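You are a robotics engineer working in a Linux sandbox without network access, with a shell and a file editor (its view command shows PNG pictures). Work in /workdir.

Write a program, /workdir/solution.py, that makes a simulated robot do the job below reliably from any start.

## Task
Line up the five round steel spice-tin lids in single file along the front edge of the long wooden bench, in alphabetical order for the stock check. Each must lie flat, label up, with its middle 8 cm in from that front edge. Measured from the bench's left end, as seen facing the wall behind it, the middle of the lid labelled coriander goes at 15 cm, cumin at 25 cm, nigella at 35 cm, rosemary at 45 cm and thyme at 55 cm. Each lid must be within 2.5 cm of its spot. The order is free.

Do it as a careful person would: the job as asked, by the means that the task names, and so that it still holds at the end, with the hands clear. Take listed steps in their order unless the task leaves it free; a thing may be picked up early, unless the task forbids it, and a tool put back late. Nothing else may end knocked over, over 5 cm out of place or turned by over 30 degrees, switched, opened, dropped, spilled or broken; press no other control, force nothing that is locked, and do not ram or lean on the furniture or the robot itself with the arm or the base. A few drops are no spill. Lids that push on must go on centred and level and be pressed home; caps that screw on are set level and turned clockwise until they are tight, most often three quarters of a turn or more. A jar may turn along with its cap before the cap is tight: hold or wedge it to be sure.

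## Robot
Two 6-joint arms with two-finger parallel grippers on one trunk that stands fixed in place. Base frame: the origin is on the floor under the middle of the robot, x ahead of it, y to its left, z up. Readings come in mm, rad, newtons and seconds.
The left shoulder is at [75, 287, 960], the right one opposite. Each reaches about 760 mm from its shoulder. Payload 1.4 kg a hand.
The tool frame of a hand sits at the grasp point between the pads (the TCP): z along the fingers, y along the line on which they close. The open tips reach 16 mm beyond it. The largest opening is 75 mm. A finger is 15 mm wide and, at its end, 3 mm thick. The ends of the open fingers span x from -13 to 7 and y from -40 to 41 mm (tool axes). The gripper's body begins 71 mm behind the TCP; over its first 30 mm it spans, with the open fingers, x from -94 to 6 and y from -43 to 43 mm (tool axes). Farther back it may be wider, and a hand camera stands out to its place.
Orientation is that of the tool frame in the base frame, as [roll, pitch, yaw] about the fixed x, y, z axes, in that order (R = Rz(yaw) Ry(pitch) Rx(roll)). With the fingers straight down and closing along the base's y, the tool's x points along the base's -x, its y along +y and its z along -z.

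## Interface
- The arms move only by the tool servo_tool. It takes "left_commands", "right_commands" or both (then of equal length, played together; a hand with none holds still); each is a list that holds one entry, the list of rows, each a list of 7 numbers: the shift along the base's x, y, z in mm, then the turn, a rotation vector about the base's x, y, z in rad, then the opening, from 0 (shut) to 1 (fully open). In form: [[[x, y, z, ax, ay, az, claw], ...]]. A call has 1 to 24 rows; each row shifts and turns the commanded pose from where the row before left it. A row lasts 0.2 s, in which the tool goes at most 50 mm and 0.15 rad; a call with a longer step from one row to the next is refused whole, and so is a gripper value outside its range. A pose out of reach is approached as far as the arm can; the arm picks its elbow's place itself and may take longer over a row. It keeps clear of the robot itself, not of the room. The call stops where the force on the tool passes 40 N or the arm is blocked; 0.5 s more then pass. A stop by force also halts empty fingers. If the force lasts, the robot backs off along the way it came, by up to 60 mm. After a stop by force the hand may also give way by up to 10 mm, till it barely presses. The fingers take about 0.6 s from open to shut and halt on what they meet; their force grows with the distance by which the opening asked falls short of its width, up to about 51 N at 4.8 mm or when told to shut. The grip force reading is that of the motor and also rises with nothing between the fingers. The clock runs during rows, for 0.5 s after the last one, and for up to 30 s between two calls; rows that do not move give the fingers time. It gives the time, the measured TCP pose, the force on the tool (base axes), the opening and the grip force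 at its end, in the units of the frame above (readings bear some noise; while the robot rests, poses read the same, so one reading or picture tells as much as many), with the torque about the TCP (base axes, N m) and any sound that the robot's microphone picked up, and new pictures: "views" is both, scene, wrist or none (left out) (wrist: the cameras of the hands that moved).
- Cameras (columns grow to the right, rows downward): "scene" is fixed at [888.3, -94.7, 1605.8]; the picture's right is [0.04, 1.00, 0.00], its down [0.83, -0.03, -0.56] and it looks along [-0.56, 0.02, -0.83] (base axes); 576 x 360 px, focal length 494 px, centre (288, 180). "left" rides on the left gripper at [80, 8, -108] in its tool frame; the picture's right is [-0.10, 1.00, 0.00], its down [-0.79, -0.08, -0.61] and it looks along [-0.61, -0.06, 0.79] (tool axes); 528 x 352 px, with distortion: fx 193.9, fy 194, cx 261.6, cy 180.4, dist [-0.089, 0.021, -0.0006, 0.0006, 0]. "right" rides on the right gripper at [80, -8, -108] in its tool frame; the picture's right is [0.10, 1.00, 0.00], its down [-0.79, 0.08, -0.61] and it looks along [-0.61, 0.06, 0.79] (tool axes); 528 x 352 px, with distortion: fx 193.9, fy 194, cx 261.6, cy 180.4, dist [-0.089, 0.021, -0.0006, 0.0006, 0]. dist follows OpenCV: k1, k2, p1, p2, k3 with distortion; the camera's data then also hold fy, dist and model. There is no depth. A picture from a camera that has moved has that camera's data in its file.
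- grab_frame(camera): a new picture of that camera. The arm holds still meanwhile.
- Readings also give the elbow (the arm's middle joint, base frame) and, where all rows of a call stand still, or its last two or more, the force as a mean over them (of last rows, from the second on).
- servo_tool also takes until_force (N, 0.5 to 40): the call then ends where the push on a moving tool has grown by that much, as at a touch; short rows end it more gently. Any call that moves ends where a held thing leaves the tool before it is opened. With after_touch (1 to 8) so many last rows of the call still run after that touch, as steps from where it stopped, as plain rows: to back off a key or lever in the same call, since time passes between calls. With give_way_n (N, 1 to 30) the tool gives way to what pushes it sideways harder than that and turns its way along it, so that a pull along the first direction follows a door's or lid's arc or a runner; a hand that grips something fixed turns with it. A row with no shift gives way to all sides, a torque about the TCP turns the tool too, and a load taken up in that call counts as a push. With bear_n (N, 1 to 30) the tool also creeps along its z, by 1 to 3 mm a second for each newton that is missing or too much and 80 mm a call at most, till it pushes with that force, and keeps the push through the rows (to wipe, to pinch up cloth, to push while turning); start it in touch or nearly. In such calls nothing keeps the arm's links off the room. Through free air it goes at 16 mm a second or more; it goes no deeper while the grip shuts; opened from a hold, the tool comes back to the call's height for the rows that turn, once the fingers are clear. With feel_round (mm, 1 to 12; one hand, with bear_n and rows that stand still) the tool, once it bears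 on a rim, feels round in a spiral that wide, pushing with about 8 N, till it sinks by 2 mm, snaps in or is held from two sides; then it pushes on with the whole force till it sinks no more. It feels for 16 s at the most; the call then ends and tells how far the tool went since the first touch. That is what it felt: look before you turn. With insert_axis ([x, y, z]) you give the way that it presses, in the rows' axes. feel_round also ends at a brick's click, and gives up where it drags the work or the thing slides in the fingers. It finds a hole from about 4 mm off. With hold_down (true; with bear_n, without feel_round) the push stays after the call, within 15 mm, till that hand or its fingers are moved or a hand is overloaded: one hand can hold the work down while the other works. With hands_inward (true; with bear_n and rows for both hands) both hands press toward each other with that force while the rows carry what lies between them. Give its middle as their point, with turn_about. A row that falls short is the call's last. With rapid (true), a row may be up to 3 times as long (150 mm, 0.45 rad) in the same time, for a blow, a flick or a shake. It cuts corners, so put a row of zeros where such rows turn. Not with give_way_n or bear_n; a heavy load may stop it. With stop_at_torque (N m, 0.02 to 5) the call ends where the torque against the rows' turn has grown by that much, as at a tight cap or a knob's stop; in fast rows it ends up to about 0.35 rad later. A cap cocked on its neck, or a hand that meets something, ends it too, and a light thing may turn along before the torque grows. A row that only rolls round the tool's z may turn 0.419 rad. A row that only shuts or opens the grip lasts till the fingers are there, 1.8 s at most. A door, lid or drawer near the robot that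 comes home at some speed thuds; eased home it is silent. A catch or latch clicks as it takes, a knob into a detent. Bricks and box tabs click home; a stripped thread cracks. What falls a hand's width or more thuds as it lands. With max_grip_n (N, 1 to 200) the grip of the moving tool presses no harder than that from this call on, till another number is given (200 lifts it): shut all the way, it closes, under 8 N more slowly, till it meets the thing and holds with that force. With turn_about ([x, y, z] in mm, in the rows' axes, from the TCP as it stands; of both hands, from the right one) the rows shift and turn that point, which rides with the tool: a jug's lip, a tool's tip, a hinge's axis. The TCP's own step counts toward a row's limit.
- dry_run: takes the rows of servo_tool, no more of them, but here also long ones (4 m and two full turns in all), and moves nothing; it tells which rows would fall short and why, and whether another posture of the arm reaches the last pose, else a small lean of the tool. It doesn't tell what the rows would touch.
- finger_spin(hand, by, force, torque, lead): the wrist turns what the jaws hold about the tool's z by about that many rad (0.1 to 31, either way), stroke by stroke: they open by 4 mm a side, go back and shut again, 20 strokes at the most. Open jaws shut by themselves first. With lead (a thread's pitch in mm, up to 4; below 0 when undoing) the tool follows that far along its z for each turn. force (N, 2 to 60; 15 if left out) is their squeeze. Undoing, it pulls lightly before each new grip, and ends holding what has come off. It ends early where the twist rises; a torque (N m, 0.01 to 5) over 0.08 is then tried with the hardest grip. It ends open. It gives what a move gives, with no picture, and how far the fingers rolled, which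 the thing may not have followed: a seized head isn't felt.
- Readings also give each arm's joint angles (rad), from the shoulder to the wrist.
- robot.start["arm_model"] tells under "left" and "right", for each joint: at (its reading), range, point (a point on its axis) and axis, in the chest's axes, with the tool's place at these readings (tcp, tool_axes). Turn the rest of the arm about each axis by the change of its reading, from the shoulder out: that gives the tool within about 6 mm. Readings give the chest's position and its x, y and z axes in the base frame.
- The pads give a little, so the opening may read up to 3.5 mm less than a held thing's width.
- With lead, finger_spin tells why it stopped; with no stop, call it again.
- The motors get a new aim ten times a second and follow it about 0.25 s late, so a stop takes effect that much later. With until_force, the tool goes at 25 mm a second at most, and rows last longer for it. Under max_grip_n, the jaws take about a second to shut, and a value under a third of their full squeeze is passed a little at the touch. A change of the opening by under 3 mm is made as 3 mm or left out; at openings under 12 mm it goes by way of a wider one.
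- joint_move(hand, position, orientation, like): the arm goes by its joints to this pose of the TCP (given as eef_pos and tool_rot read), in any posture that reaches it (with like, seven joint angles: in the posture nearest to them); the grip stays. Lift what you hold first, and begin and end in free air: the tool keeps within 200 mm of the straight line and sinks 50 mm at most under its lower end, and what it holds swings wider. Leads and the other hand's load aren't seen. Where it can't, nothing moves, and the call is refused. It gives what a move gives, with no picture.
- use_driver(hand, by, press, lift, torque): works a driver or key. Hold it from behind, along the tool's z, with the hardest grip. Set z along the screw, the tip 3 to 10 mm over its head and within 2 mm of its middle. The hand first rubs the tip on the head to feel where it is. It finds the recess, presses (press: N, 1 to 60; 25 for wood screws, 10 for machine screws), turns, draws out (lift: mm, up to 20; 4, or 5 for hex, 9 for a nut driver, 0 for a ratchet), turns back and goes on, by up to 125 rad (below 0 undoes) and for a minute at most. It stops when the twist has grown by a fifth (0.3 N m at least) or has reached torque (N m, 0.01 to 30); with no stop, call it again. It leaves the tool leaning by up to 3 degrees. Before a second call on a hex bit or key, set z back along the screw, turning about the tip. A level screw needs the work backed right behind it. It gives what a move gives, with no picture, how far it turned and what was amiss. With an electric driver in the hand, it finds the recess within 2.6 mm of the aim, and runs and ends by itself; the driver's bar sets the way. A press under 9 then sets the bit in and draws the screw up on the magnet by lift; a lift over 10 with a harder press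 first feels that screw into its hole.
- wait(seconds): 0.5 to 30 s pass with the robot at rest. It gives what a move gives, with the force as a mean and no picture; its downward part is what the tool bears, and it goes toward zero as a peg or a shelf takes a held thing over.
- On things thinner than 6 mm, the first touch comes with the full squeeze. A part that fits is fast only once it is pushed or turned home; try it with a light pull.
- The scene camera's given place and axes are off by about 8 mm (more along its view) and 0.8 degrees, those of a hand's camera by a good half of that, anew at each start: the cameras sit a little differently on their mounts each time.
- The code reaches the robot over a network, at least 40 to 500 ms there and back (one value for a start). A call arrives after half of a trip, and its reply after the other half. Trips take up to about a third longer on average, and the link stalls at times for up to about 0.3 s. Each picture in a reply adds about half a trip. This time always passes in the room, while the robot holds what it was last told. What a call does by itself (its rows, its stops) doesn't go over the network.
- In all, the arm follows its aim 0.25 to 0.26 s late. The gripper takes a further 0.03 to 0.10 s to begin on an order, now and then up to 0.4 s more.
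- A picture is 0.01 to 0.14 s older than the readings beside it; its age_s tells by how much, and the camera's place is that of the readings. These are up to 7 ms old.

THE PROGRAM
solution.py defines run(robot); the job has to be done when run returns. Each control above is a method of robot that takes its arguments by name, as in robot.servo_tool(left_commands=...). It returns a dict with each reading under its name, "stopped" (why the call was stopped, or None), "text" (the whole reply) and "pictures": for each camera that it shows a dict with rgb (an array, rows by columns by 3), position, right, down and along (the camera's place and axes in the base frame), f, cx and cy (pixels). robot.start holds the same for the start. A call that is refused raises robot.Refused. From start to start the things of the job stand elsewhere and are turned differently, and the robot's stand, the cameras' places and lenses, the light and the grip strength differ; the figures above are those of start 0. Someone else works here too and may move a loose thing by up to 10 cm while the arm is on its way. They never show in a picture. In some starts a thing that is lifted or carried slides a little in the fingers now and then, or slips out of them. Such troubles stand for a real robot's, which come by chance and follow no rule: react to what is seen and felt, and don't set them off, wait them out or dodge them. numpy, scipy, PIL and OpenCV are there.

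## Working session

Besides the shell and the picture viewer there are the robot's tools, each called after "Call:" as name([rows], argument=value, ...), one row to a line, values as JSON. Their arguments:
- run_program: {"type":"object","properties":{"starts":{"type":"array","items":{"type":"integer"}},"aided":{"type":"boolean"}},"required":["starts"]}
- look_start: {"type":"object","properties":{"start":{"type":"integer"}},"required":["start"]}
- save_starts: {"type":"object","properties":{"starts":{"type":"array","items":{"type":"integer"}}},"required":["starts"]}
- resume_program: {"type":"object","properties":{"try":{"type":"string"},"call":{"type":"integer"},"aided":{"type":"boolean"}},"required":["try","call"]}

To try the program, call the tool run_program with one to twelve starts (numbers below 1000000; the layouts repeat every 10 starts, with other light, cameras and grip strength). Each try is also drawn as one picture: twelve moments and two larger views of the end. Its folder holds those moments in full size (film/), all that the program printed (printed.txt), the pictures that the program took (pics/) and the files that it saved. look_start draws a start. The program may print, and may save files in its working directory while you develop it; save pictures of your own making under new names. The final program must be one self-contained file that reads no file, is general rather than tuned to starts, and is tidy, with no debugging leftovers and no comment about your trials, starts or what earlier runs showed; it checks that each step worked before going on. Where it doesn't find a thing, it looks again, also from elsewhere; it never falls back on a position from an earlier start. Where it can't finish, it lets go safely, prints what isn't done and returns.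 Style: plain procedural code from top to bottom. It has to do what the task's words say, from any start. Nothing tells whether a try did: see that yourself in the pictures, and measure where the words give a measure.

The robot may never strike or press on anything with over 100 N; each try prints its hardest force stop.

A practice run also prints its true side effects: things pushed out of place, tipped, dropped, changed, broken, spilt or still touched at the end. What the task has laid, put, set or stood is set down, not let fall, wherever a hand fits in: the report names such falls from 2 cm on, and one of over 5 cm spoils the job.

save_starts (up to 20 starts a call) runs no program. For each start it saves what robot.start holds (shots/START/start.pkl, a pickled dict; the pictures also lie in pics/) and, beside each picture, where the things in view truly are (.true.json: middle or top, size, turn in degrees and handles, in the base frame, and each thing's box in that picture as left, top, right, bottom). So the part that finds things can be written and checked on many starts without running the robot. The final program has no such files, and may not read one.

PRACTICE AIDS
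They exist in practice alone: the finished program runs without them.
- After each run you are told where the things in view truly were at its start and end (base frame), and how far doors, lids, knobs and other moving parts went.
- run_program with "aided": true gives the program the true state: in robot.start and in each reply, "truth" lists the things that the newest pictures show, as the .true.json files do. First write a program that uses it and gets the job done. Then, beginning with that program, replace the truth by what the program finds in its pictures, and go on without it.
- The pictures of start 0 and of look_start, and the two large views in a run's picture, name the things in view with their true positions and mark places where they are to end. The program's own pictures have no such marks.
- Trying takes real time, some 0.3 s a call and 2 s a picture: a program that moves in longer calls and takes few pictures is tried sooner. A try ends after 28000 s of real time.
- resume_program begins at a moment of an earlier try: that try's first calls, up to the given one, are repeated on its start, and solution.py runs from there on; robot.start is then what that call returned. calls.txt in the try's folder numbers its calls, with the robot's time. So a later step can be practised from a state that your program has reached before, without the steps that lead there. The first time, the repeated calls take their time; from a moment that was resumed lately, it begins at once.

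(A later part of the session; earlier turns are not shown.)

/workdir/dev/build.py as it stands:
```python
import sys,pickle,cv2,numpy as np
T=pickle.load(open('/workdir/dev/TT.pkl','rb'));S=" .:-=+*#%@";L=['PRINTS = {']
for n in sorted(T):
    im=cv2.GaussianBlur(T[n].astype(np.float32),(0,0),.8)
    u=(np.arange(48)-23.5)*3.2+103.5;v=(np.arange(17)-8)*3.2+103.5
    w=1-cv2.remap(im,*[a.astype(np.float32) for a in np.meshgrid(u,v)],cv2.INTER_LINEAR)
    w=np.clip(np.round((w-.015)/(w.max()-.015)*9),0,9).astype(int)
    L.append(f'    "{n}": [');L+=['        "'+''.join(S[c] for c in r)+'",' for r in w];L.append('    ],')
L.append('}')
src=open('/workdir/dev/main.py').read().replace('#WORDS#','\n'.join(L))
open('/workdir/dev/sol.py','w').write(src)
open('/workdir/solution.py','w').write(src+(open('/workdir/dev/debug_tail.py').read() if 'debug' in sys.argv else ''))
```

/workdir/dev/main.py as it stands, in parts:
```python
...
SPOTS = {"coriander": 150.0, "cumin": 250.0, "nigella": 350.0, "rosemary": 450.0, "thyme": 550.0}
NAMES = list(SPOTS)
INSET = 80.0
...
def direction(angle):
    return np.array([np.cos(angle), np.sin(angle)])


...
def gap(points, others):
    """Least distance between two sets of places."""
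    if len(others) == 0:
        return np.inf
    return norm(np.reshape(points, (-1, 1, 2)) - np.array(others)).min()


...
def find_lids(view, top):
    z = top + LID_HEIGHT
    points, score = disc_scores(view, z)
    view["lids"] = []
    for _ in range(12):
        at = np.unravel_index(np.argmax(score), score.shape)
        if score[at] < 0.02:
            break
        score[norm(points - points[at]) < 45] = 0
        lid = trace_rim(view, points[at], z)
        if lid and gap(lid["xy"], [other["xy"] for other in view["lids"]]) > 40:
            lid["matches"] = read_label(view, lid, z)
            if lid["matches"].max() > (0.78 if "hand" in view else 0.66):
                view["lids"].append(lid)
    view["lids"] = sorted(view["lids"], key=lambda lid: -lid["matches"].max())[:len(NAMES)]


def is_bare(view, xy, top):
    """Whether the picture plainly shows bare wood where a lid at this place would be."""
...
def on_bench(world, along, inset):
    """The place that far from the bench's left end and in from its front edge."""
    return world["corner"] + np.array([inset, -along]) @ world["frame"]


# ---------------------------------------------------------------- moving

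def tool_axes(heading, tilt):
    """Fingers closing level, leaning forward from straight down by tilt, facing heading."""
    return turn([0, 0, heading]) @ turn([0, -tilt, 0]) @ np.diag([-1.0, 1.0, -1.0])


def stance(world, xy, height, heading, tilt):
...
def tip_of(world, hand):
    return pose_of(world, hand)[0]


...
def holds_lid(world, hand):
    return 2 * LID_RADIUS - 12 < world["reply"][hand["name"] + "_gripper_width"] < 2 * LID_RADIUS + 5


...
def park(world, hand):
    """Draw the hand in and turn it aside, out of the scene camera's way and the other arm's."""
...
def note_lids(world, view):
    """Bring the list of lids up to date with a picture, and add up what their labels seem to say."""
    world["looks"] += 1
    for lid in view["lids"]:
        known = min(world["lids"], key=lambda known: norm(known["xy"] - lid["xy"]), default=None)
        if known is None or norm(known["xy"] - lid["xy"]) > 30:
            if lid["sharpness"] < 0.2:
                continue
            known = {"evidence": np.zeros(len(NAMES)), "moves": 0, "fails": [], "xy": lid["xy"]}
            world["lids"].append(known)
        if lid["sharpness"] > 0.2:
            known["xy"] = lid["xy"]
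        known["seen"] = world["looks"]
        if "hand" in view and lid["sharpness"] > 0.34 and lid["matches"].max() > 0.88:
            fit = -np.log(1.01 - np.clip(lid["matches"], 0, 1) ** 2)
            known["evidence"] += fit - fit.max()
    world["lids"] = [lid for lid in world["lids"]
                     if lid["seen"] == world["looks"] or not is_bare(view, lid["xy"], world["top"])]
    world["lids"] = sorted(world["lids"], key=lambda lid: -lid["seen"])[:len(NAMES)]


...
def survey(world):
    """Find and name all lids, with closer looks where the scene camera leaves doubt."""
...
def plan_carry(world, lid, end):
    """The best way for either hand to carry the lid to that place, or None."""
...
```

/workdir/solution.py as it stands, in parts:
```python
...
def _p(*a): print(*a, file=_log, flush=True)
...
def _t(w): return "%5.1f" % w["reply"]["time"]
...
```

```bash
cd /workdir; cp dev/main.py dev/main_v2.py; python3 - <<'E'
p='/workdir/dev/main.py';s=open(p).read()
s=s.replace('''    view["lids"] = sorted(view["lids"], key=lambda lid: -lid["matches"].max())[:len(NAMES)]
''','''    view["lids"] = sorted(view["lids"], key=lambda lid: -lid["matches"].max() - lid["share"])[:len(NAMES)]
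''')
s=s.replace('''    return world["corner"] + np.array([inset, -along]) @ world["frame"]

''','''    return world["corner"] + np.array([inset, -along]) @ world["frame"]


def is_off_bench(world, xy):
    if "corner" not in world:
        return False
    inset, beyond = world["frame"] @ (xy - world["corner"])
    return inset < 0 or beyond > 0

''')
s=s.replace('''    world["lids"] = [lid for lid in world["lids"]
                     if lid["seen"] == world["looks"] or not is_bare(view, lid["xy"], world["top"])]
''','''    world["lids"] = [lid for lid in world["lids"] if not is_off_bench(world, lid["xy"])
                     and (lid["seen"] == world["looks"] or not is_bare(view, lid["xy"], world["top"]))]
''')
open(p,'w').write(s)
b=open('/workdir/dev/build.py').read()
b=b.replace("if 'debug' in sys.argv else ''))","if 'debug' in sys.argv else '')+(open('/workdir/dev/fault_tail.py').read() if 'faults' in sys.argv else ''))")
open('/workdir/dev/build.py','w').write(b)
E
cat > dev/fault_tail.py <<'E'


import copy as _copy
_F = {"rng": None, "drops": 0, "shoves": 0, "busy": False}
_send0, _carry0, _bear0 = send, carry, take_bearings
def send(world, hand, rows):
    rng = _F["rng"]
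    if rng is not None and not _F["busy"] and hand["opening"] == 0 and holds_lid(world, hand) and _F["drops"] < 2 and tip_of(world, hand)[2] > world["top"] + 12 and len(rows) > 5 and rng.random() < 0.4:
        _F["drops"] += 1
        k = int(rng.integers(1, len(rows) - 1))
        part = [[float(v) for v in r] + [0.0] for r in rows[:k]] + [[float(v) for v in r] + [1.0] for r in rows[k:k + 2]]
        world["reply"] = world["robot"].servo_tool(**{hand["name"] + "_commands": [part[-24:]]})
        _p(_t(world), "FAULT drop at", tip_of(world, hand), world["reply"]["stopped"])
        _send0(world, hand, [np.zeros(6)] * 3)
        _p(_t(world), "   after drop width", world["reply"][hand["name"] + "_gripper_width"])
        return False
    return _send0(world, hand, rows)
def _secretly(world, lid, end):
    keep = world["lids"]; _F["busy"] = True
    world["lids"] = _copy.deepcopy(keep); twin = world["lids"][[l is lid for l in keep].index(True)]
    plan = plan_carry(world, twin, end)
    ok = bool(plan) and _carry0(world, plan)
    for h in world["hands"]: park(world, h)
    world["lids"] = keep; _F["busy"] = False
    _p(_t(world), "FAULT shove", lid.get("name"), lid["xy"], "->", end, ok)
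    return ok
def carry(world, plan):
    rng = _F["rng"]
    if _F["shoves"] < 2 and rng.random() < 0.45:
        lid = plan["lid"] if rng.random() < 0.65 else world["lids"][int(rng.integers(len(world["lids"])))]
        others = [l["xy"] for l in world["lids"] if l is not lid]
        for _ in range(200):
            end = lid["xy"] + rng.uniform(12, 100) * direction(rng.uniform(0, 6.283))
            inset, left = world["frame"] @ (end - world["corner"])
            if 40 < inset < 255 and left < -45 and gap(end, others) > 75 and plan_carry(world, lid, end):
                _F["shoves"] += 1; _secretly(world, lid, end); break
    return _carry0(world, plan)
def take_bearings(world):
    r = _bear0(world)
    _F["rng"] = np.random.default_rng(int(abs(world["top"]) * 1e6) % 100000)
    if r and _F["rng"].random() < 0.4:
        survey(world)
        by = {l["name"]: l for l in world["lids"]}
        a = int(_F["rng"].integers(4))
        for n, m in ((NAMES[a], NAMES[a + 1]), (NAMES[a + 1], NAMES[a])):
            lid = next(l for l in world["lids"] if l["name"] == n)
            _secretly(world, lid, on_bench(world, SPOTS[m], INSET)); survey(world)
    return r
E
python3 dev/build.py debug faults && python3 -c "import ast;ast.parse(open('solution.py').read())"
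```

```text
(no output)
```

Call:
run_program(starts=[100,101,102,103,104,105,106,107,108,109], aided=true)

```text
start 100: the program ran to its end; ended at 431 s after 196 calls; force stops 0; side effects: none; picture: runs/010_start100/film.png
truly, at the start (base frame, mm): coriander tin lid middle [530.0, -57.0, 827.0], turned 180.0 degrees; long bench top [480.0, -450.0, 820.0], turned 180.0 degrees; cumin tin lid middle [570.0, 53.0, 827.0], turned 180.0 degrees; nigella tin lid middle [530.0, -227.0, 827.0], turned 180.0 degrees; rosemary tin lid middle [590.0, -142.0, 827.0], turned 180.0 degrees; thyme tin lid middle [540.0, -347.0, 827.0], turned 180.0 degrees
truly, at the end (base frame, mm): coriander tin lid middle [427.0, 243.0, 827.0], turned -152.0 degrees; long bench top [480.0, -450.0, 820.0], turned 180.0 degrees; cumin tin lid middle [427.0, 142.0, 827.0], turned 151.0 degrees; nigella tin lid middle [432.0, 42.0, 827.0], turned -146.0 degrees; rosemary tin lid middle [427.0, -60.0, 827.0], turned -163.0 degrees; thyme tin lid middle [429.0, -163.0, 827.0], turned -153.0 degrees
Done: all five lids lie at their spots.

start 101: the program ran to its end; ended at 442 s after 209 calls; force stops 0; side effects: none; picture: runs/010_start101/film.png
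truly, at the start (base frame, mm): coriander tin lid middle [580.0, 79.0, 827.0], turned 180.0 degrees; long bench top [530.0, -450.0, 820.0], turned -180.0 degrees; cumin tin lid middle [620.0, 189.0, 827.0], turned 180.0 degrees; nigella tin lid middle [580.0, -91.0, 827.0], turned 180.0 degrees; rosemary tin lid middle [640.0, -6.0, 827.0], turned 180.0 degrees; thyme tin lid middle [590.0, -211.0, 827.0], turned 180.0 degrees
truly, at the end (base frame, mm): coriander tin lid middle [471.0, 234.0, 827.0], turned -166.0 degrees; long bench top [530.0, -450.0, 820.0], turned -180.0 degrees; cumin tin lid middle [470.0, 139.0, 827.0], turned 172.0 degrees; nigella tin lid middle [477.0, 40.0, 827.0], turned -159.0 degrees; rosemary tin lid middle [472.0, -63.0, 827.0], turned -177.0 degrees; thyme tin lid middle [474.0, -164.0, 827.0], turned -178.0 degrees
Done: all five lids lie at their spots.

start 102: the program ran to its end; ended at 521 s after 245 calls; force stops 1, the hardest at 40 N; side effects: none; picture: runs/010_start102/film.png
truly, at the start (base frame, mm): coriander tin lid middle [580.0, 155.0, 827.0], turned 180.0 degrees; long bench top [530.0, -450.0, 820.0], turned 180.0 degrees; cumin tin lid middle [620.0, 265.0, 827.0], turned 180.0 degrees; nigella tin lid middle [580.0, -15.0, 827.0], turned 180.0 degrees; rosemary tin lid middle [640.0, 70.0, 827.0], turned 180.0 degrees; thyme tin lid middle [590.0, -135.0, 827.0], turned 180.0 degrees
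truly, at the end (base frame, mm): coriander tin lid middle [480.0, 231.0, 827.0], turned 178.0 degrees; long bench top [530.0, -450.0, 820.0], turned 180.0 degrees; cumin tin lid middle [478.0, 128.0, 827.0], turned 161.0 degrees; nigella tin lid middle [477.0, 23.0, 827.0], turned -168.0 degrees; rosemary tin lid middle [476.0, -72.0, 827.0], turned 165.0 degrees; thyme tin lid middle [479.0, -172.0, 827.0], turned 179.0 degrees
Done: all five lids lie at their spots.

start 103: the program ran to its end; ended at 407 s after 166 calls; force stops 0; side effects: none; picture: runs/010_start103/film.png
truly, at the start (base frame, mm): coriander tin lid middle [530.0, 193.0, 827.0], turned 180.0 degrees; long bench top [480.0, -400.0, 820.0], turned 180.0 degrees; cumin tin lid middle [570.0, 303.0, 827.0], turned 180.0 degrees; nigella tin lid middle [530.0, 23.0, 827.0], turned 180.0 degrees; rosemary tin lid middle [590.0, 108.0, 827.0], turned 180.0 degrees; thyme tin lid middle [540.0, -97.0, 827.0], turned 180.0 degrees
truly, at the end (base frame, mm): coriander tin lid middle [425.0, 278.0, 827.0], turned -170.0 degrees; long bench top [480.0, -400.0, 820.0], turned 180.0 degrees; cumin tin lid middle [429.0, 180.0, 827.0], turned 168.0 degrees; nigella tin lid middle [427.0, 80.0, 827.0], turned 180.0 degrees; rosemary tin lid middle [427.0, -20.0, 827.0], turned 159.0 degrees; thyme tin lid middle [428.0, -122.0, 827.0], turned -177.0 degrees
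Done: all five lids lie at their spots.

start 104: the program ran to its end; ended at 932 s after 439 calls; force stops 0; side effects: none; picture: runs/010_start104/film.png
truly, at the start (base frame, mm): coriander tin lid middle [530.0, -15.0, 827.0], turned 180.0 degrees; long bench top [480.0, -450.0, 820.0], turned 180.0 degrees; cumin tin lid middle [570.0, 95.0, 827.0], turned 180.0 degrees; nigella tin lid middle [530.0, -185.0, 827.0], turned 180.0 degrees; rosemary tin lid middle [590.0, -100.0, 827.0], turned 180.0 degrees; thyme tin lid middle [540.0, -305.0, 827.0], turned 180.0 degrees
truly, at the end (base frame, mm): coriander tin lid middle [432.0, 237.0, 827.0], turned 176.0 degrees; long bench top [480.0, -450.0, 820.0], turned 180.0 degrees; cumin tin lid middle [431.0, 135.0, 827.0], turned 177.0 degrees; nigella tin lid middle [428.0, 42.0, 827.0], turned -137.0 degrees; rosemary tin lid middle [436.0, -66.0, 827.0], turned -167.0 degrees; thyme tin lid middle [436.0, -163.0, 827.0], turned -161.0 degrees
Done: all five lids lie at their spots.

start 105: the program ran to its end; ended at 438 s after 192 calls; force stops 0; side effects: none; picture: runs/010_start105/film.png
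truly, at the start (base frame, mm): coriander tin lid middle [530.0, 237.0, 827.0], turned 180.0 degrees; long bench top [480.0, -400.0, 820.0], turned 180.0 degrees; cumin tin lid middle [570.0, 347.0, 827.0], turned 180.0 degrees; nigella tin lid middle [530.0, 67.0, 827.0], turned 180.0 degrees; rosemary tin lid middle [590.0, 152.0, 827.0], turned 180.0 degrees; thyme tin lid middle [540.0, -53.0, 827.0], turned 180.0 degrees
truly, at the end (base frame, mm): coriander tin lid middle [430.0, 282.0, 827.0], turned -175.0 degrees; long bench top [480.0, -400.0, 820.0], turned 180.0 degrees; cumin tin lid middle [432.0, 184.0, 827.0], turned 157.0 degrees; nigella tin lid middle [431.0, 81.0, 827.0], turned 173.0 degrees; rosemary tin lid middle [430.0, -16.0, 827.0], turned 156.0 degrees; thyme tin lid middle [427.0, -113.0, 827.0], turned 179.0 degrees
Done: all five lids lie at their spots.

start 106: the program ran to its end; ended at 610 s after 258 calls; force stops 0; side effects: none; picture: runs/010_start106/film.png
truly, at the start (base frame, mm): coriander tin lid middle [580.0, 55.0, 827.0], turned 180.0 degrees; long bench top [530.0, -450.0, 820.0], turned 180.0 degrees; cumin tin lid middle [620.0, 165.0, 827.0], turned 180.0 degrees; nigella tin lid middle [580.0, -115.0, 827.0], turned 180.0 degrees; rosemary tin lid middle [640.0, -30.0, 827.0], turned 180.0 degrees; thyme tin lid middle [590.0, -235.0, 827.0], turned 180.0 degrees
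truly, at the end (base frame, mm): coriander tin lid middle [479.0, 232.0, 827.0], turned -163.0 degrees; long bench top [530.0, -450.0, 820.0], turned 180.0 degrees; cumin tin lid middle [481.0, 132.0, 827.0], turned 173.0 degrees; nigella tin lid middle [483.0, 33.0, 827.0], turned -161.0 degrees; rosemary tin lid middle [479.0, -70.0, 827.0], turned -175.0 degrees; thyme tin lid middle [481.0, -169.0, 827.0], turned -170.0 degrees
Done: all five lids lie at their spots.

start 107: the program ran to its end; ended at 703 s after 313 calls; force stops 0; side effects: none; picture: runs/010_start107/film.png
truly, at the start (base frame, mm): coriander tin lid middle [530.0, 270.0, 827.0], turned 180.0 degrees; long bench top [480.0, -400.0, 820.0], turned 180.0 degrees; cumin tin lid middle [570.0, 380.0, 827.0], turned 180.0 degrees; nigella tin lid middle [530.0, 100.0, 827.0], turned 180.0 degrees; rosemary tin lid middle [590.0, 185.0, 827.0], turned 180.0 degrees; thyme tin lid middle [540.0, -20.0, 827.0], turned 180.0 degrees
truly, at the end (base frame, mm): coriander tin lid middle [432.0, 279.0, 827.0], turned -179.0 degrees; long bench top [480.0, -400.0, 820.0], turned 180.0 degrees; cumin tin lid middle [432.0, 92.0, 838.0], turned 143.0 degrees; rosemary tin lid middle [430.0, -18.0, 827.0], turned 152.0 degrees; thyme tin lid middle [432.0, -120.0, 827.0], turned 175.0 degrees
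Not done: not at their spots: cumin

start 108: the program ran to its end; ended at 435 s after 192 calls; force stops 0; side effects: none; picture: runs/010_start108/film.png
truly, at the start (base frame, mm): coriander tin lid middle [530.0, -125.0, 827.0], turned 180.0 degrees; long bench top [480.0, -500.0, 820.0], turned 180.0 degrees; cumin tin lid middle [570.0, -15.0, 827.0], turned 180.0 degrees; nigella tin lid middle [530.0, -295.0, 827.0], turned 180.0 degrees; rosemary tin lid middle [590.0, -210.0, 827.0], turned 180.0 degrees; thyme tin lid middle [540.0, -415.0, 827.0], turned 180.0 degrees
truly, at the end (base frame, mm): coriander tin lid middle [435.0, 194.0, 827.0], turned -146.0 degrees; long bench top [480.0, -500.0, 820.0], turned 180.0 degrees; cumin tin lid middle [432.0, 88.0, 827.0], turned -159.0 degrees; nigella tin lid middle [432.0, -15.0, 827.0], turned -143.0 degrees; rosemary tin lid middle [429.0, -115.0, 827.0], turned -163.0 degrees; thyme tin lid middle [427.0, -219.0, 827.0], turned -153.0 degrees
Done: all five lids lie at their spots.

start 109: the program ran to its end; ended at 412 s after 172 calls; force stops 0; side effects: none; picture: runs/010_start109/film.png
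truly, at the start (base frame, mm): coriander tin lid middle [530.0, -7.0, 827.0], turned 180.0 degrees; long bench top [480.0, -400.0, 820.0], turned 180.0 degrees; cumin tin lid middle [570.0, 103.0, 827.0], turned 180.0 degrees; nigella tin lid middle [530.0, -177.0, 827.0], turned 180.0 degrees; rosemary tin lid middle [590.0, -92.0, 827.0], turned 180.0 degrees; thyme tin lid middle [540.0, -297.0, 827.0], turned 180.0 degrees
truly, at the end (base frame, mm): coriander tin lid middle [426.0, 281.0, 827.0], turned -124.0 degrees; long bench top [480.0, -400.0, 820.0], turned 180.0 degrees; cumin tin lid middle [430.0, 185.0, 827.0], turned -178.0 degrees; nigella tin lid middle [426.0, 88.0, 827.0], turned -148.0 degrees; rosemary tin lid middle [423.0, -14.0, 827.0], turned 163.0 degrees; thyme tin lid middle [426.0, -114.0, 827.0], turned -153.0 degrees
Done: all five lids lie at their spots.
```

```bash
cd /workdir; grep -E 'FAULT|PLAN|CARRY|SURVEY|after drop' runs/010_start107/debug.txt | cut -c1-220
```

```text
 51.6 SURVEY cor(529,268 miss 100 lead 3.3) nig(527,98 miss 102 lead 4.4) cum(570,377 miss 244 lead 3.0) ros(588,182 miss 260 lead 3.0) thy(536,-21 miss 150 lead 3.6)
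 78.5 CARRY coriander True
 83.0 FAULT shove coriander [528.7 267.8] -> [428.  179.1] True
 89.1 SURVEY nig(527,98 miss 102 lead 5.7) cum(570,378 miss 244 lead 3.0) ros(586,182 miss 259 lead 2.0) cor(430,181 miss 98 lead 2.0) thy(536,-21 miss 150 lead 4.7)
111.2 CARRY cumin True
115.1 FAULT shove cumin [569.8 377.6] -> [429.3 279.1] True
115.1 SURVEY nig(527,98 miss 102 lead 4.7) ros(588,183 miss 260 lead 2.0) cor(430,181 miss 98 lead 1.2) thy(536,-21 miss 150 lead 2.8) cum(428,278 miss 99 lead 1.2)
115.1 SURVEY nig(527,98 miss 102 lead 4.7) ros(588,183 miss 260 lead 2.0) cor(430,181 miss 98 lead 1.2) thy(536,-21 miss 150 lead 2.8) cum(428,278 miss 99 lead 1.2)
115.1 PLAN ('nigella', 'left', 5, array([ 32. , -23.4, -31.1]), array([476.8,  88.7, 426.8,  79.1]), 19.0)
141.0 CARRY nigella True
145.5 SURVEY nig(427,82 miss 2 lead 7.4) ros(588,182 miss 260 lead 3.3) thy(536,-21 miss 150 lead 2.8) cor(430,181 miss 98 lead 1.2) cum(428,278 miss 99 lead 1.2)
145.5 PLAN ('thyme', 'right', 6, array([32. , 30.4, 26.2]), array([ 479.9,  -70.9,  424.2, -120.9]), 19.0)
169.5 CARRY thyme True
174.1 SURVEY nig(427,81 miss 2 lead 10.7) thy(422,-119 miss 3 lead 5.6) cor(430,181 miss 99 lead 1.2) ros(588,183 miss 260 lead 3.3) cum(428,278 miss 99 lead 1.2)
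174.1 PLAN ('rosemary', 'left', 7, array([ 32. , -12.5, -41.3]), array([485.8,   3.3, 425.5, -20.9]), 19.0)
196.9 CARRY rosemary True
201.5 FAULT shove rosemary [587.9 182.5] -> [589.5 261.8] True
207.7 CARRY rosemary False
211.7 SURVEY ros(591,260 miss 326 lead 1.6) nig(427,81 miss 2 lead 10.7) thy(422,-119 miss 3 lead 5.6) cor(430,181 miss 99 lead 1.2) cum(428,278 miss 99 lead 1.2)
211.7 PLAN ('rosemary', 'left', 8, array([ 32. ,  -4.3, -41.3]), array([526.1,  27.8, 425.5, -20.9]), 19.0)
237.8 CARRY thyme True
242.4 FAULT shove thyme [ 421.8 -119. ] -> [ 384.5 -187.8] True
268.1 CARRY rosemary True
286.2 SURVEY thy(384,-189 miss 79 lead 3.1) ros(426,-19 miss 2 lead 6.8) nig(427,81 miss 2 lead 14.9) cor(429,181 miss 98 lead 3.1) cum(428,278 miss 99 lead 3.1)
286.2 PLAN ('thyme', 'right', 3, array([32. , 18.9, 26.2]), array([ 404. , -155. ,  424.2, -120.9]), 19.0)
305.9 CARRY thyme True
310.4 SURVEY thy(427,-120 miss 3 lead 6.4) ros(426,-18 miss 2 lead 6.8) nig(427,81 miss 2 lead 14.9) cor(430,181 miss 98 lead 3.1) cum(428,278 miss 99 lead 3.1)
310.4 PLAN ('cumin', 'left', 75, array([ 38.3,  -3.4, -55.1]), array([ 422.9, -220.9]), 36.0)
333.1 FAULT drop at [423.4  49.6 856.5] None
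336.9    after drop width 0.0
338.5 CARRY cumin False
343.2 SURVEY cor(430,180 miss 99 lead 7.3) ros(425,-18 miss 2 lead 7.3) thy(427,-120 miss 3 lead 9.8) nig(427,80 miss 1 lead 18.1) cum(427,45 miss 134 lead 8.0)
343.2 PLAN ('coriander', 'left', 4, array([ 32. , -17.9,  -3.2]), array([429.4, 229.7, 429.3, 279.1]), 19.0)
366.2 CARRY coriander True
370.2 SURVEY cor(431,278 miss 1 lead 8.8) ros(426,-19 miss 2 lead 8.8) thy(427,-120 miss 3 lead 9.8) nig(427,80 miss 1 lead 18.1) cum(427,45 miss 134 lead 9.8)
370.2 PLAN ('cumin', 'right', 79, array([32. , 83.2, 52.5]), array([428. , 179.1]), 36.0)
379.1 CARRY cumin False
384.4 SURVEY ros(426,-18 miss 2 lead 10.2) cor(431,278 miss 1 lead 10.2) thy(427,-120 miss 3 lead 9.8) nig(427,80 miss 1 lead 18.1) cum(427,45 miss 134 lead 9.8)
384.4 PLAN ('cumin', 'right', 92, array([32. , 83.2, 52.5]), array([428. , 179.1]), 36.0)
393.4 CARRY cumin False
399.5 SURVEY ros(426,-18 miss 2 lead 11.6) cor(431,278 miss 1 lead 11.3) thy(427,-120 miss 3 lead 9.8) nig(427,80 miss 1 lead 18.1) cum(427,45 miss 134 lead 9.8)
399.5 PLAN ('cumin', 'left', 108, array([ 32. , -84.8, -18.2]), array([428. , 179.1]), 36.0)
408.9 CARRY cumin False
413.9 SURVEY ros(425,-18 miss 2 lead 11.6) thy(427,-120 miss 3 lead 9.8) cor(431,278 miss 1 lead 11.3) nig(427,80 miss 1 lead 18.1) cum(427,45 miss 134 lead 9.8)
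413.9 PLAN ('cumin', 'right', 119, array([32. , 83.2, 52.5]), array([428. , 179.1]), 36.0)
422.9 CARRY cumin False
428.3 SURVEY ros(425,-19 miss 2 lead 13.3) thy(427,-120 miss 3 lead 9.8) cor(431,278 miss 1 lead 11.3) nig(427,80 miss 1 lead 18.1) cum(427,45 miss 134 lead 9.8)
428.3 PLAN ('cumin', 'left', 135, array([ 32. , -84.8, -18.2]), array([428. , 179.1]), 36.0)
437.0 CARRY cumin False
442.0 SURVEY ros(426,-18 miss 2 lead 13.3) thy(427,-120 miss 3 lead 9.8) cor(431,278 miss 1 lead 11.3) nig(427,80 miss 1 lead 18.1) cum(427,45 miss 134 lead 9.8)
442.0 PLAN ('cumin', 'right', 132, array([32. , 83.2, 52.5]), array([428. , 179.1]), 36.0)
451.0 CARRY cumin False
457.1 SURVEY ros(426,-18 miss 3 lead 14.9) thy(427,-120 miss 3 lead 9.8) cor(431,278 miss 1 lead 11.3) nig(427,80 miss 1 lead 18.1) cum(427,45 miss 134 lead 9.8)
457.1 PLAN ('cumin', 'left', 148, array([ 32. , -84.8, -18.2]), array([428. , 179.1]), 36.0)
466.0 CARRY cumin False
470.9 SURVEY ros(426,-18 miss 2 lead 14.9) thy(427,-120 miss 3 lead 9.8) cor(431,278 miss 1 lead 11.3) nig(427,80 miss 1 lead 18.1) cum(427,45 miss 134 lead 9.8)
470.9 PLAN ('cumin', 'right', 159, array([32. , 83.2, 52.5]), array([428. , 179.1]), 36.0)
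479.8 CARRY cumin False
485.9 SURVEY ros(426,-19 miss 2 lead 16.5) thy(427,-120 miss 3 lead 9.8) cor(431,278 miss 1 lead 11.3) nig(427,80 miss 1 lead 18.1) cum(427,45 miss 134 lead 9.8)
485.9 PLAN ('cumin', 'left', 175, array([ 32. , -84.8, -18.2]), array([428. , 179.1]), 36.0)
494.9 CARRY cumin False
499.9 SURVEY ros(426,-18 miss 2 lead 16.5) thy(427,-119 miss 3 lead 9.8) cor(431,278 miss 1 lead 11.3) nig(427,80 miss 1 lead 18.1) cum(427,45 miss 134 lead 9.8)
499.9 PLAN ('cumin', 'right', 172, array([32. , 83.2, 52.5]), array([428. , 179.1]), 36.0)
508.8 CARRY cumin False
514.9 SURVEY ros(426,-18 miss 2 lead 18.0) thy(427,-120 miss 3 lead 9.8) cor(431,278 miss 1 lead 11.3) nig(427,80 miss 1 lead 18.1) cum(427,45 miss 134 lead 9.8)
514.9 PLAN ('cumin', 'left', 188, array([ 32. , -84.8, -18.2]), array([428. , 179.1]), 36.0)
523.8 CARRY cumin False
528.7 SURVEY ros(426,-18 miss 3 lead 18.0) thy(427,-119 miss 3 lead 9.8) cor(431,278 miss 1 lead 11.3) nig(427,80 miss 1 lead 18.1) cum(427,45 miss 134 lead 9.8)
528.7 PLAN ('cumin', 'right', 199, array([32. , 83.2, 52.5]), array([428. , 179.1]), 36.0)
537.6 CARRY cumin False
543.0 SURVEY ros(426,-18 miss 2 lead 19.5) thy(427,-120 miss 3 lead 9.8) cor(431,278 miss 1 lead 11.3) nig(427,80 miss 1 lead 18.1) cum(427,45 miss 134 lead 9.8)
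543.0 PLAN ('cumin', 'left', 215, array([ 32. , -84.8, -18.2]), array([428. , 179.1]), 36.0)
552.0 CARRY cumin False
556.9 SURVEY ros(426,-18 miss 2 lead 19.5) thy(427,-120 miss 3 lead 9.8) cor(431,278 miss 1 lead 11.3) nig(427,80 miss 1 lead 18.1) cum(427,45 miss 134 lead 9.8)
556.9 PLAN ('cumin', 'right', 212, array([32. , 83.2, 52.5]), array([428. , 179.1]), 36.0)
565.7 CARRY cumin False
571.1 SURVEY ros(426,-18 miss 2 lead 21.1) thy(427,-120 miss 3 lead 9.8) cor(431,278 miss 1 lead 11.3) nig(427,80 miss 1 lead 18.1) cum(427,45 miss 134 lead 9.8)
571.1 PLAN ('cumin', 'left', 228, array([ 32. , -84.8, -18.2]), array([428. , 179.1]), 36.0)
580.3 CARRY cumin False
585.3 SURVEY ros(426,-19 miss 2 lead 21.1) thy(427,-120 miss 3 lead 9.8) cor(431,278 miss 1 lead 11.3) nig(427,80 miss 1 lead 18.1) cum(427,45 miss 134 lead 9.8)
585.3 PLAN ('cumin', 'right', 239, array([32. , 83.2, 52.5]), array([428. , 179.1]), 36.0)
594.5 CARRY cumin False
599.8 SURVEY ros(426,-18 miss 2 lead 22.5) thy(427,-120 miss 3 lead 9.8) cor(431,278 miss 1 lead 11.3) nig(427,80 miss 1 lead 18.1) cum(427,45 miss 134 lead 9.8)
599.8 PLAN ('cumin', 'left', 255, array([ 32. , -84.8, -18.2]), array([428. , 179.1]), 36.0)
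609.2 CARRY cumin False
614.2 SURVEY ros(426,-18 miss 2 lead 22.5) thy(427,-120 miss 3 lead 9.8) cor(431,278 miss 1 lead 11.3) nig(427,80 miss 1 lead 18.1) cum(427,45 miss 134 lead 9.8)
614.2 PLAN ('cumin', 'right', 252, array([32. , 83.2, 52.5]), array([428. , 179.1]), 36.0)
623.2 CARRY cumin False
629.4 SURVEY ros(426,-18 miss 3 lead 23.9) thy(427,-120 miss 3 lead 9.8) cor(431,278 miss 1 lead 11.3) nig(427,80 miss 1 lead 18.1) cum(427,45 miss 134 lead 9.8)
629.4 PLAN ('cumin', 'left', 268, array([ 32. , -84.8, -18.2]), array([428. , 179.1]), 36.0)
638.9 CARRY cumin False
643.8 SURVEY ros(426,-18 miss 3 lead 23.9) thy(427,-119 miss 3 lead 9.8) cor(431,278 miss 1 lead 11.3) nig(427,80 miss 1 lead 18.1) cum(427,45 miss 134 lead 9.8)
643.8 PLAN ('cumin', 'right', 279, array([32. , 83.2, 52.5]), array([428. , 179.1]), 36.0)
652.9 CARRY cumin False
659.0 SURVEY ros(426,-18 miss 3 lead 25.3) thy(427,-120 miss 3 lead 9.8) cor(431,278 miss 1 lead 11.3) nig(427,80 miss 1 lead 18.1) cum(427,45 miss 134 lead 9.8)
659.0 PLAN ('cumin', 'left', 295, array([ 32. , -84.8, -18.2]), array([428. , 179.1]), 36.0)
668.6 CARRY cumin False
673.6 SURVEY ros(426,-18 miss 2 lead 25.3) thy(427,-120 miss 3 lead 9.8) cor(431,278 miss 1 lead 11.3) nig(427,80 miss 1 lead 18.1) cum(427,45 miss 134 lead 9.8)
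673.6 PLAN ('cumin', 'right', 292, array([32. , 83.2, 52.5]), array([428. , 179.1]), 36.0)
682.6 CARRY cumin False
688.8 SURVEY ros(426,-18 miss 2 lead 27.0) thy(427,-120 miss 3 lead 9.8) cor(431,278 miss 1 lead 11.3) nig(427,80 miss 1 lead 18.1) cum(427,45 miss 134 lead 9.8)
688.8 PLAN ('cumin', 'left', 308, array([ 32. , -84.8, -18.2]), array([428. , 179.1]), 36.0)
698.0 CARRY cumin False
702.9 SURVEY ros(426,-18 miss 3 lead 27.0) thy(427,-120 miss 3 lead 9.8) cor(431,278 miss 1 lead 11.3) nig(427,80 miss 1 lead 18.1) cum(427,45 miss 134 lead 9.8)
```

```bash
cd /workdir; grep -E 'FAULT|PLAN|CARRY|SURVEY|after drop' runs/010_start104/debug.txt | cut -c1-200; grep -B8 -A6 -E 'w [0-9.]+ [a-zA-Z]' runs/010_start102/debug.txt | cut -c1-220
```

```text
 62.8 SURVEY nig(529,-186 miss 240 lead 7.1) cor(529,-17 miss 269 lead 4.1) cum(568,93 miss 145 lead 4.1) ros(589,-102 miss 162 lead 4.1) thy(540,-305 miss 175 lead 4.1)
 88.5 CARRY nigella True
 93.1 FAULT shove nigella [ 529.5 -186.2] -> [430.9 -67.6] True
 93.1 SURVEY cor(529,-17 miss 269 lead 4.1) cum(568,93 miss 145 lead 2.1) ros(589,-102 miss 162 lead 3.0) thy(540,-305 miss 175 lead 2.0) nig(433,-69 miss 102 lead 2.0)
122.7 CARRY rosemary True
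129.0 FAULT shove rosemary [ 589.  -101.7] -> [429.8  32.4] True
135.6 SURVEY cor(527,-18 miss 269 lead 3.2) nig(434,-69 miss 101 lead 1.3) cum(568,93 miss 145 lead 1.8) thy(540,-305 miss 175 lead 1.8) ros(433,30 miss 98 lead 1.3)
140.8 SURVEY cor(529,-17 miss 269 lead 3.2) nig(433,-69 miss 102 lead 1.3) cum(568,93 miss 145 lead 1.8) thy(540,-305 miss 175 lead 1.8) ros(433,30 miss 98 lead 1.3)
140.8 PLAN ('thyme', 'right', 5, array([32. , -0.6, 19.6]), array([ 486. , -236.4,  432.1, -167.6]), 19.0)
164.8 CARRY thyme True
168.8 FAULT shove thyme [ 539.8 -305.2] -> [ 595.  -382.6] True
174.8 CARRY thyme False
183.9 SURVEY thy(600,-379 miss 270 lead 1.4) cor(529,-17 miss 269 lead 3.2) nig(433,-69 miss 102 lead 1.3) cum(568,93 miss 145 lead 1.8) ros(433,30 miss 98 lead 1.3)
183.9 PLAN ('thyme', 'right', 5, array([32. , -8.4, 19.6]), array([ 516.1, -273.5,  432.1, -167.6]), 19.0)
204.4 CARRY thyme True
209.0 SURVEY thy(432,-171 miss 3 lead 3.8) cor(529,-17 miss 269 lead 3.2) nig(433,-69 miss 102 lead 1.3) cum(568,93 miss 145 lead 1.8) ros(433,30 miss 98 lead 1.3)
209.0 PLAN ('cumin', 'left', 5, array([ 32. , -22.2, -24.5]), array([498.2, 112.6, 428.7, 132.4]), 19.0)
237.5 CARRY cumin True
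242.0 SURVEY cor(528,-17 miss 269 lead 6.1) cum(429,132 miss 0 lead 6.3) nig(433,-69 miss 102 lead 3.7) ros(433,30 miss 98 lead 3.7) thy(432,-171 miss 3 lead 4.8)
242.0 PLAN ('coriander', 'left', 10, array([ 32. , -34.1, -10.4]), array([528.1, 183.5, 427.6, 232.4]), 19.0)
266.3 CARRY coriander True
271.5 FAULT shove coriander [528.5 -16.9] -> [524.9   4.2] True
279.6 CARRY coriander False
284.2 SURVEY cor(526,4 miss 248 lead 8.3) nig(433,-69 miss 102 lead 8.0) ros(433,30 miss 98 lead 8.0) thy(432,-171 miss 3 lead 8.2) cum(429,132 miss 0 lead 8.3)
284.2 PLAN ('coriander', 'left', 30, array([ 32. , -32.4, -10.4]), array([528.1, 183.5, 427.6, 232.4]), 19.0)
305.5 FAULT drop at [515.8 192.  833.3] None
310.0    after drop width 0.0
311.6 CARRY coriander False
315.8 SURVEY cor(529,168 miss 120 lead 13.3) nig(433,-69 miss 102 lead 11.7) ros(433,30 miss 98 lead 13.3) thy(432,-171 miss 3 lead 9.2) cum(429,132 miss 0 lead 9.2)
315.8 PLAN ('coriander', 'left', 45, array([ 32. ,   4.3, -10.4]), array([487.8, 208.1, 427.6, 232.4]), 19.0)
346.1 CARRY coriander True
350.1 SURVEY cor(429,234 miss 2 lead 16.2) cum(429,132 miss 0 lead 13.9) ros(433,30 miss 98 lead 16.2) nig(433,-69 miss 102 lead 11.8) thy(432,-171 miss 3 lead 11.8)
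350.1 PLAN ('nigella', 'right', 19, array([ 32. ,  31.7, -10.2]), array([ 531.8, -141.5,  434.3, -367.6]), 19.0)
379.1 CARRY nigella True
382.5 SURVEY nig(433,-365 miss 398 lead 19.7) thy(432,-171 miss 3 lead 17.5) ros(433,30 miss 98 lead 16.2) cor(429,234 miss 2 lead 16.2) cum(429,132 miss 0 lead 17.5)
382.5 PLAN ('rosemary', 'left', 5, array([ 32. , -35.9, -44.7]), array([432.1, -18.6, 430.9, -67.6]), 19.0)
410.1 CARRY rosemary True
416.5 SURVEY ros(434,-69 miss 3 lead 17.3) cum(429,132 miss 0 lead 21.7) thy(432,-171 miss 3 lead 19.7) nig(433,-365 miss 398 lead 19.7) cor(429,234 miss 2 lead 17.3)
416.5 PLAN ('nigella', 'right', 64, array([32. , -9.9, 41.9]), array([429.8,  32.4]), 36.0)
438.0 FAULT drop at [436.9  -5.6 858.5] None
442.6    after drop width 0.0
444.2 CARRY nigella False
450.3 SURVEY thy(432,-171 miss 3 lead 23.3) ros(438,-47 miss 22 lead 17.3) cum(429,132 miss 0 lead 23.3) cor(429,234 miss 2 lead 17.3) nig(434,-5 miss 38 lead 23.5)
450.3 PLAN ('nigella', 'left', 77, array([ 32. , -69.2, -35.9]), array([429.8,  32.4]), 36.0)
463.4 CARRY nigella False
468.6 SURVEY thy(432,-171 miss 3 lead 23.3) ros(438,-47 miss 22 lead 17.3) cum(429,132 miss 0 lead 23.3) cor(429,234 miss 2 lead 17.3) nig(434,-5 miss 38 lead 23.5)
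468.6 PLAN ('nigella', 'left', 104, array([ 32. , -69.2, -35.9]), array([429.8,  32.4]), 36.0)
482.4 CARRY nigella False
487.6 SURVEY thy(432,-171 miss 3 lead 23.3) ros(438,-47 miss 22 lead 17.3) cum(429,132 miss 0 lead 23.3) cor(429,234 miss 2 lead 17.3) nig(434,-5 miss 38 lead 23.5)
487.6 PLAN ('nigella', 'left', 110, array([ 32. , -69.2, -35.9]), array([429.8,  32.4]), 36.0)
496.7 CARRY nigella False
501.1 SURVEY thy(432,-171 miss 3 lead 23.3) ros(438,-47 miss 22 lead 17.3) cum(429,132 miss 0 lead 23.3) cor(429,234 miss 2 lead 17.3) nig(434,-5 miss 38 lead 23.5)
501.1 PLAN ('nigella', 'right', 116, array([32. , 98.3, 71.9]), array([429.8,  32.4]), 36.0)
517.7 CARRY nigella False
522.8 SURVEY cum(429,132 miss 0 lead 23.3) cor(429,234 miss 2 lead 17.3) thy(432,-171 miss 3 lead 23.3) ros(438,-47 miss 22 lead 17.3) nig(434,-5 miss 38 lead 23.5)
522.8 PLAN ('nigella', 'right', 136, array([32. , 98.3, 71.9]), array([429.8,  32.4]), 36.0)
533.2 CARRY nigella False
538.3 SURVEY cum(429,132 miss 0 lead 23.3) cor(429,234 miss 2 lead 17.3) thy(432,-171 miss 3 lead 23.3) ros(438,-47 miss 22 lead 17.3) nig(434,-5 miss 38 lead 23.5)
538.3 PLAN ('nigella', 'left', 144, array([ 32. , -69.2, -35.9]), array([429.8,  32.4]), 36.0)
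547.3 CARRY nigella False
552.5 SURVEY thy(432,-171 miss 3 lead 23.3) cum(429,132 miss 0 lead 23.3) cor(429,234 miss 2 lead 17.3) ros(438,-47 miss 22 lead 17.3) nig(434,-5 miss 38 lead 23.5)
552.5 PLAN ('nigella', 'left', 150, array([ 32. , -69.2, -35.9]), array([429.8,  32.4]), 36.0)
569.5 CARRY nigella False
575.8 SURVEY cum(429,132 miss 0 lead 13.5) cor(429,234 miss 2 lead 17.2) thy(432,-171 miss 3 lead 13.5) ros(437,-46 miss 22 lead 15.4) nig(434,-5 miss 38 lead 15.3)
575.8 PLAN ('nigella', 'right', 156, array([32. , 98.2, 71.9]), array([429.8,  32.4]), 36.0)
586.5 CARRY nigella False
603.5 SURVEY thy(415,-180 miss 21 lead 3.2) cum(428,127 miss 5 lead 14.1) nig(438,-45 miss 78 lead 1.8) cor(429,234 miss 2 lead 7.9)
603.5 PLAN ('thyme', 'right', 4, array([32. , 18.6, 19.6]), array([ 423.6, -174. ,  432.1, -167.6]), 19.0)
622.6 CARRY thyme True
661.6 SURVEY cum(430,132 miss 1 lead 20.5) cor(429,235 miss 3 lead 11.6) thy(452,-160 miss 21 lead 13.4) nig(436,-38 miss 71 lead 4.3)
661.6 PLAN ('thyme', 'right', 4, array([32. , 19.6, 19.6]), array([ 441.9, -163.8,  432.1, -167.6]), 19.0)
686.9 CARRY thyme True
724.7 SURVEY cum(429,133 miss 1 lead 30.7) cor(429,235 miss 3 lead 17.0) thy(437,-165 miss 5 lead 28.7) nig(445,-43 miss 77 lead 8.3)
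724.7 PLAN ('nigella', 'right', 5, array([32. , 33.7, 41.9]), array([437.5,  -5.1, 429.8,  32.4]), 19.0)
737.2 CARRY nigella False
773.5 SURVEY cum(429,134 miss 1 lead 41.1) cor(429,235 miss 3 lead 22.1) nig(444,-34 miss 68 lead 10.7) thy(436,-166 miss 4 lead 41.5)
773.5 PLAN ('nigella', 'left', 5, array([ 32. , -41.1, -35.9]), array([436.7,  -0.8, 429.8,  32.4]), 19.0)
783.9 CARRY nigella False
821.8 SURVEY cum(429,132 miss 1 lead 52.0) cor(429,234 miss 2 lead 26.5) thy(436,-165 miss 4 lead 52.0) nig(445,-44 miss 77 lead 15.9)
821.8 PLAN ('nigella', 'right', 25, array([32. , 53.7, 41.9]), array([437.2,  -5.6, 429.8,  32.4]), 19.0)
834.2 CARRY nigella False
870.6 SURVEY cum(429,132 miss 0 lead 61.2) cor(429,235 miss 3 lead 30.5) thy(437,-165 miss 5 lead 63.7) nig(445,-43 miss 77 lead 20.0)
870.6 PLAN ('nigella', 'left', 25, array([ 32. , -61.7, -35.9]), array([437.6,  -5.4, 429.8,  32.4]), 19.0)
902.8 CARRY nigella True
907.5 SURVEY nig(426,40 miss 9 lead 23.8) cum(429,132 miss 0 lead 61.2) cor(429,234 miss 2 lead 30.5) thy(436,-164 miss 5 lead 63.7) ros(435,-68 miss 4 lead 23.8)
931.8 SURVEY nig(426,40 miss 9 lead 27.6) thy(436,-164 miss 5 lead 66.8) ros(435,-68 miss 4 lead 27.6) cum(429,132 miss 0 lead 64.7) cor(429,234 miss 2 lead 32.0)
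440.1    move l 6 [234.3 479.3 150. ] err [-2.9  1.5 -6. ] F [-2.3, -2.7, -2.0] w 75.0 
440.1   scene ros(474,-71|0.37 0.93 0.90) cor(480,-265|0.36 0.91 0.88) cum(475,128|0.38 0.89 0.88) thy(477,-171|0.37 0.87 0.82) nig(476,23|0.38 0.87 0.83)
440.1 SURVEY cum(475,128 miss 1 lead 10.0) nig(476,23 miss 6 lead 18.2) cor(480,-265 miss 494 lead 7.7) ros(474,-71 miss 1 lead 7.7) thy(477,-171 miss 3 lead 15.6)
440.1 PLAN ('coriander', 'right', 89, array([46.3,  4.7, 51.9]), array([475. , 228.8]), 36.0)
445.7    move r 4 [ 437.7 -268.9   62. ] err [ 1.1 -0.2  2.8] F [-0.3, 0.3, 1.7] w 75.0 
445.7   view r links 2 shift [-4.4 -1.1 -3.8] twist [ 0.4  1.8 -2.8] tipcam [ -0.9 -11.8 141.9] cor(480,-266|0.40 0.96 0.92) thy(477,-170|0.33 0.91 0.84)
448.7    move r 1 [ 453.7 -268.5   25. ] err [-1.7  0.4 -0.8] F [-0.7, -1.2, 1.6] w 75.0 
448.7   view r links 2 shift [-4.4 -1.2 -4.1] twist [ 0.5  2.  -2.8] tipcam [ -0.9 -11.8 141.8] cor(480,-266|0.24 0.83 0.78) thy(477,-170|0.18 0.82 0.80)
451.4    move r 1 [ 477.8 -266.5    4.5] err [-7.6  0.3 -2.2] F [0.3, -0.3, -0.1] w 75.0 stopped in row 6 (right hand): the force on the tool passed its limit at 40 N (the readings are from after the stop); the commanded
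452.6    fingers 1.0 75.0 0.0 tip [ 470.2 -266.9    2.3] 
452.6 CARRY coriander False
457.1    move r 6 [ 234.3 -479.3  150. ] err [ 1.2 -0.8  1. ] F [0.0, 1.0, 0.0] w 75.0 
457.1   scene ros(474,-71|0.37 0.93 0.90) cor(480,-265|0.36 0.91 0.87) cum(475,128|0.38 0.88 0.88) thy(477,-171|0.37 0.87 0.82) nig(476,23|0.38 0.87 0.83)
457.1 SURVEY cor(480,-265 miss 494 lead 8.3) thy(477,-171 miss 3 lead 15.6) cum(475,128 miss 1 lead 11.3) nig(476,23 miss 6 lead 18.2) ros(474,-71 miss 1 lead 8.3)
457.1 PLAN ('coriander', 'right', 109, array([46.3,  4.7, 51.9]), array([475. , 228.8]), 36.0)
```

```bash
cd /workdir; grep -h PLAN runs/00[89]_start*/debug.txt | sed -E 's/.*PLAN \(.([a-z]+)., .([a-z]+)., ([0-9]+), array\(\[ *([0-9.]+).*/\4 \3 \1 \2/' | sort -n | awk '$1>32.5 || $2>15' | uniq -c; grep -B3 -E 'w [0-9.]+ [a-zA-Z]' runs/008_start12/debug.txt | cut -c1-200;  grep -E 'fingers.*stopped' runs/008_start12/debug.txt | cut -c1-200
```

```text
      1 32. 64 cumin left
      1 34.3 11 rosemary left
      1 34.9 12 rosemary left
      2 39.4 19 rosemary right
      1 41.2 23 rosemary right
      1 41.7 23 rosemary right
      1 41.7 24 rosemary right
 82.3    fingers 1.0 74.9 0.2 tip [474.2 225.    3. ] stopped in row 2 (left hand): the force on the tool passed its limit at 40 N (the readings are from after the stop); the commanded pose is now the
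```

```bash
cd /workdir; grep -E 'BEAR|left_end|first|view' runs/010_start100/debug.txt | head -14 | cut -c1-260; grep -E 'SURVEY' runs/010_start100/debug.txt | tail -1; for s in 101 108; do grep -E 'BEAR|left_end' runs/010_start$s/debug.txt;grep -E 'SURVEY' runs/010_start$s/debug.txt | tail -1; done
```

```text
first 830.4337357337918 ros(578,-146|0.51 0.94 0.91) thy(528,-350|0.53 0.94 0.82) cor(518,-62|0.42 0.91 0.89) nig(518,-230|0.48 0.91 0.82) cum(557,47|0.40 0.87 0.86)
 11.3   view r links 4 shift [-2.  -8.8 16.1] twist [ 0.1 -1.2 -5.3] tipcam [ -0.9 -11.5 137.3] cor(518,-62|0.36 0.94 0.90) nig(520,-232|0.49 0.98 0.88) cum(556,48|0.25 0.91 0.90) thy(527,-348|0.48 0.84 0.81)
 24.2   view r links 5 shift [-11.3  -3.5  16.6] twist [ 1.2 -2.4 -4.6] tipcam [ -0.8 -11.6 137.1] cor(518,-61|0.45 0.97 0.91) thy(529,-350|0.65 0.97 0.84) nig(518,-231|0.71 0.97 0.83) cor(557,48|0.29 0.90 0.90) ros(577,-146|0.42 0.95 0.93)
 35.4   view l links 3 shift [-10.   -8.8  13.4] twist [ 1.8  0.9 -1.8] tipcam [  1.  -17.6 144.1] cor(518,-62|0.49 0.96 0.94) thy(528,-349|0.28 0.91 0.89) cum(557,47|0.42 0.97 0.94)
 48.5   view l links 4 shift [-14.7  -9.7  14.3] twist [ 1.6  0.6 -1.7] tipcam [  0.7 -16.9 143.1] cor(518,-62|0.68 0.94 0.91) ros(576,-145|0.39 0.95 0.92) nig(518,-231|0.42 0.96 0.90) cum(557,48|0.54 0.97 0.92)
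  left_end 374.82170869484
  left_end None
 63.7   view l links 2 shift [-6.  -4.7  9.8] twist [ 1.3  0.2 -1.7] tipcam [  0.9 -16.8 142.8] ros(584,-139|0.28 0.82 0.78) nig(525,-225|0.29 0.93 0.86)
  left_end 386.82170869484
 66.5   view l links 1 shift [-6.3 -4.8 14.8] twist [ 0.8 -0.3 -1.4] tipcam [  0.8 -16.8 142.7] cum(591,424|0.30 0.83 0.83) ros(525,-225|0.25 0.80 0.78)
  left_end 389.82170869484
 66.5 BEARINGS True top 819.5527266620135 corner [342.8 389.8] angle -0.029718372902013516
 86.1   view r links 4 shift [-5.1  2.3  8.7] twist [ 1.8 -2.4 -4. ] tipcam [ -0.8 -11.6 137.2] nig(525,-224|0.58 0.98 0.85) cor(525,-55|0.33 0.94 0.89) thy(535,-344|0.54 0.98 0.86) ros(583,-140|0.31 0.93 0.89)
 90.0   view r links 3 shift [-5.4  3.2  8.4] twist [ 1.9 -1.9 -4. ] tipcam [ -0.9 -11.5 137.3] nig(525,-224|0.48 0.98 0.88) thy(535,-345|0.43 0.97 0.88) cor(526,-55|0.24 0.80 0.75)
431.3 SURVEY cum(422,142 miss 2 lead 19.8) ros(422,-58 miss 2 lead 7.9) thy(424,-160 miss 1 lead 19.4) nig(427,43 miss 6 lead 21.0) cor(422,242 miss 2 lead 7.9)
  left_end 384.1789778393058
  left_end 387.1789778393058
 46.0 BEARINGS True top 820.9591939807931 corner [386.1 387.2] angle -0.04610994465564056
441.7 SURVEY nig(467,43 miss 6 lead 20.3) thy(463,-162 miss 3 lead 31.7) cum(459,142 miss 8 lead 16.8) ros(462,-61 miss 4 lead 9.1) cor(461,238 miss 5 lead 9.1)
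  left_end 324.1680878823259
  left_end None
  left_end None
  left_end 360.1680878823259
  left_end 336.1680878823259
 76.3 BEARINGS True top 820.2312662540974 corner [347.2 336.2] angle -0.5473586740882078
434.8 SURVEY nig(426,-15 miss 2 lead 24.6) ros(423,-113 miss 1 lead 8.5) cor(432,191 miss 8 lead 8.5) cum(427,87 miss 2 lead 6.9) thy(420,-216 miss 3 lead 6.9)
```

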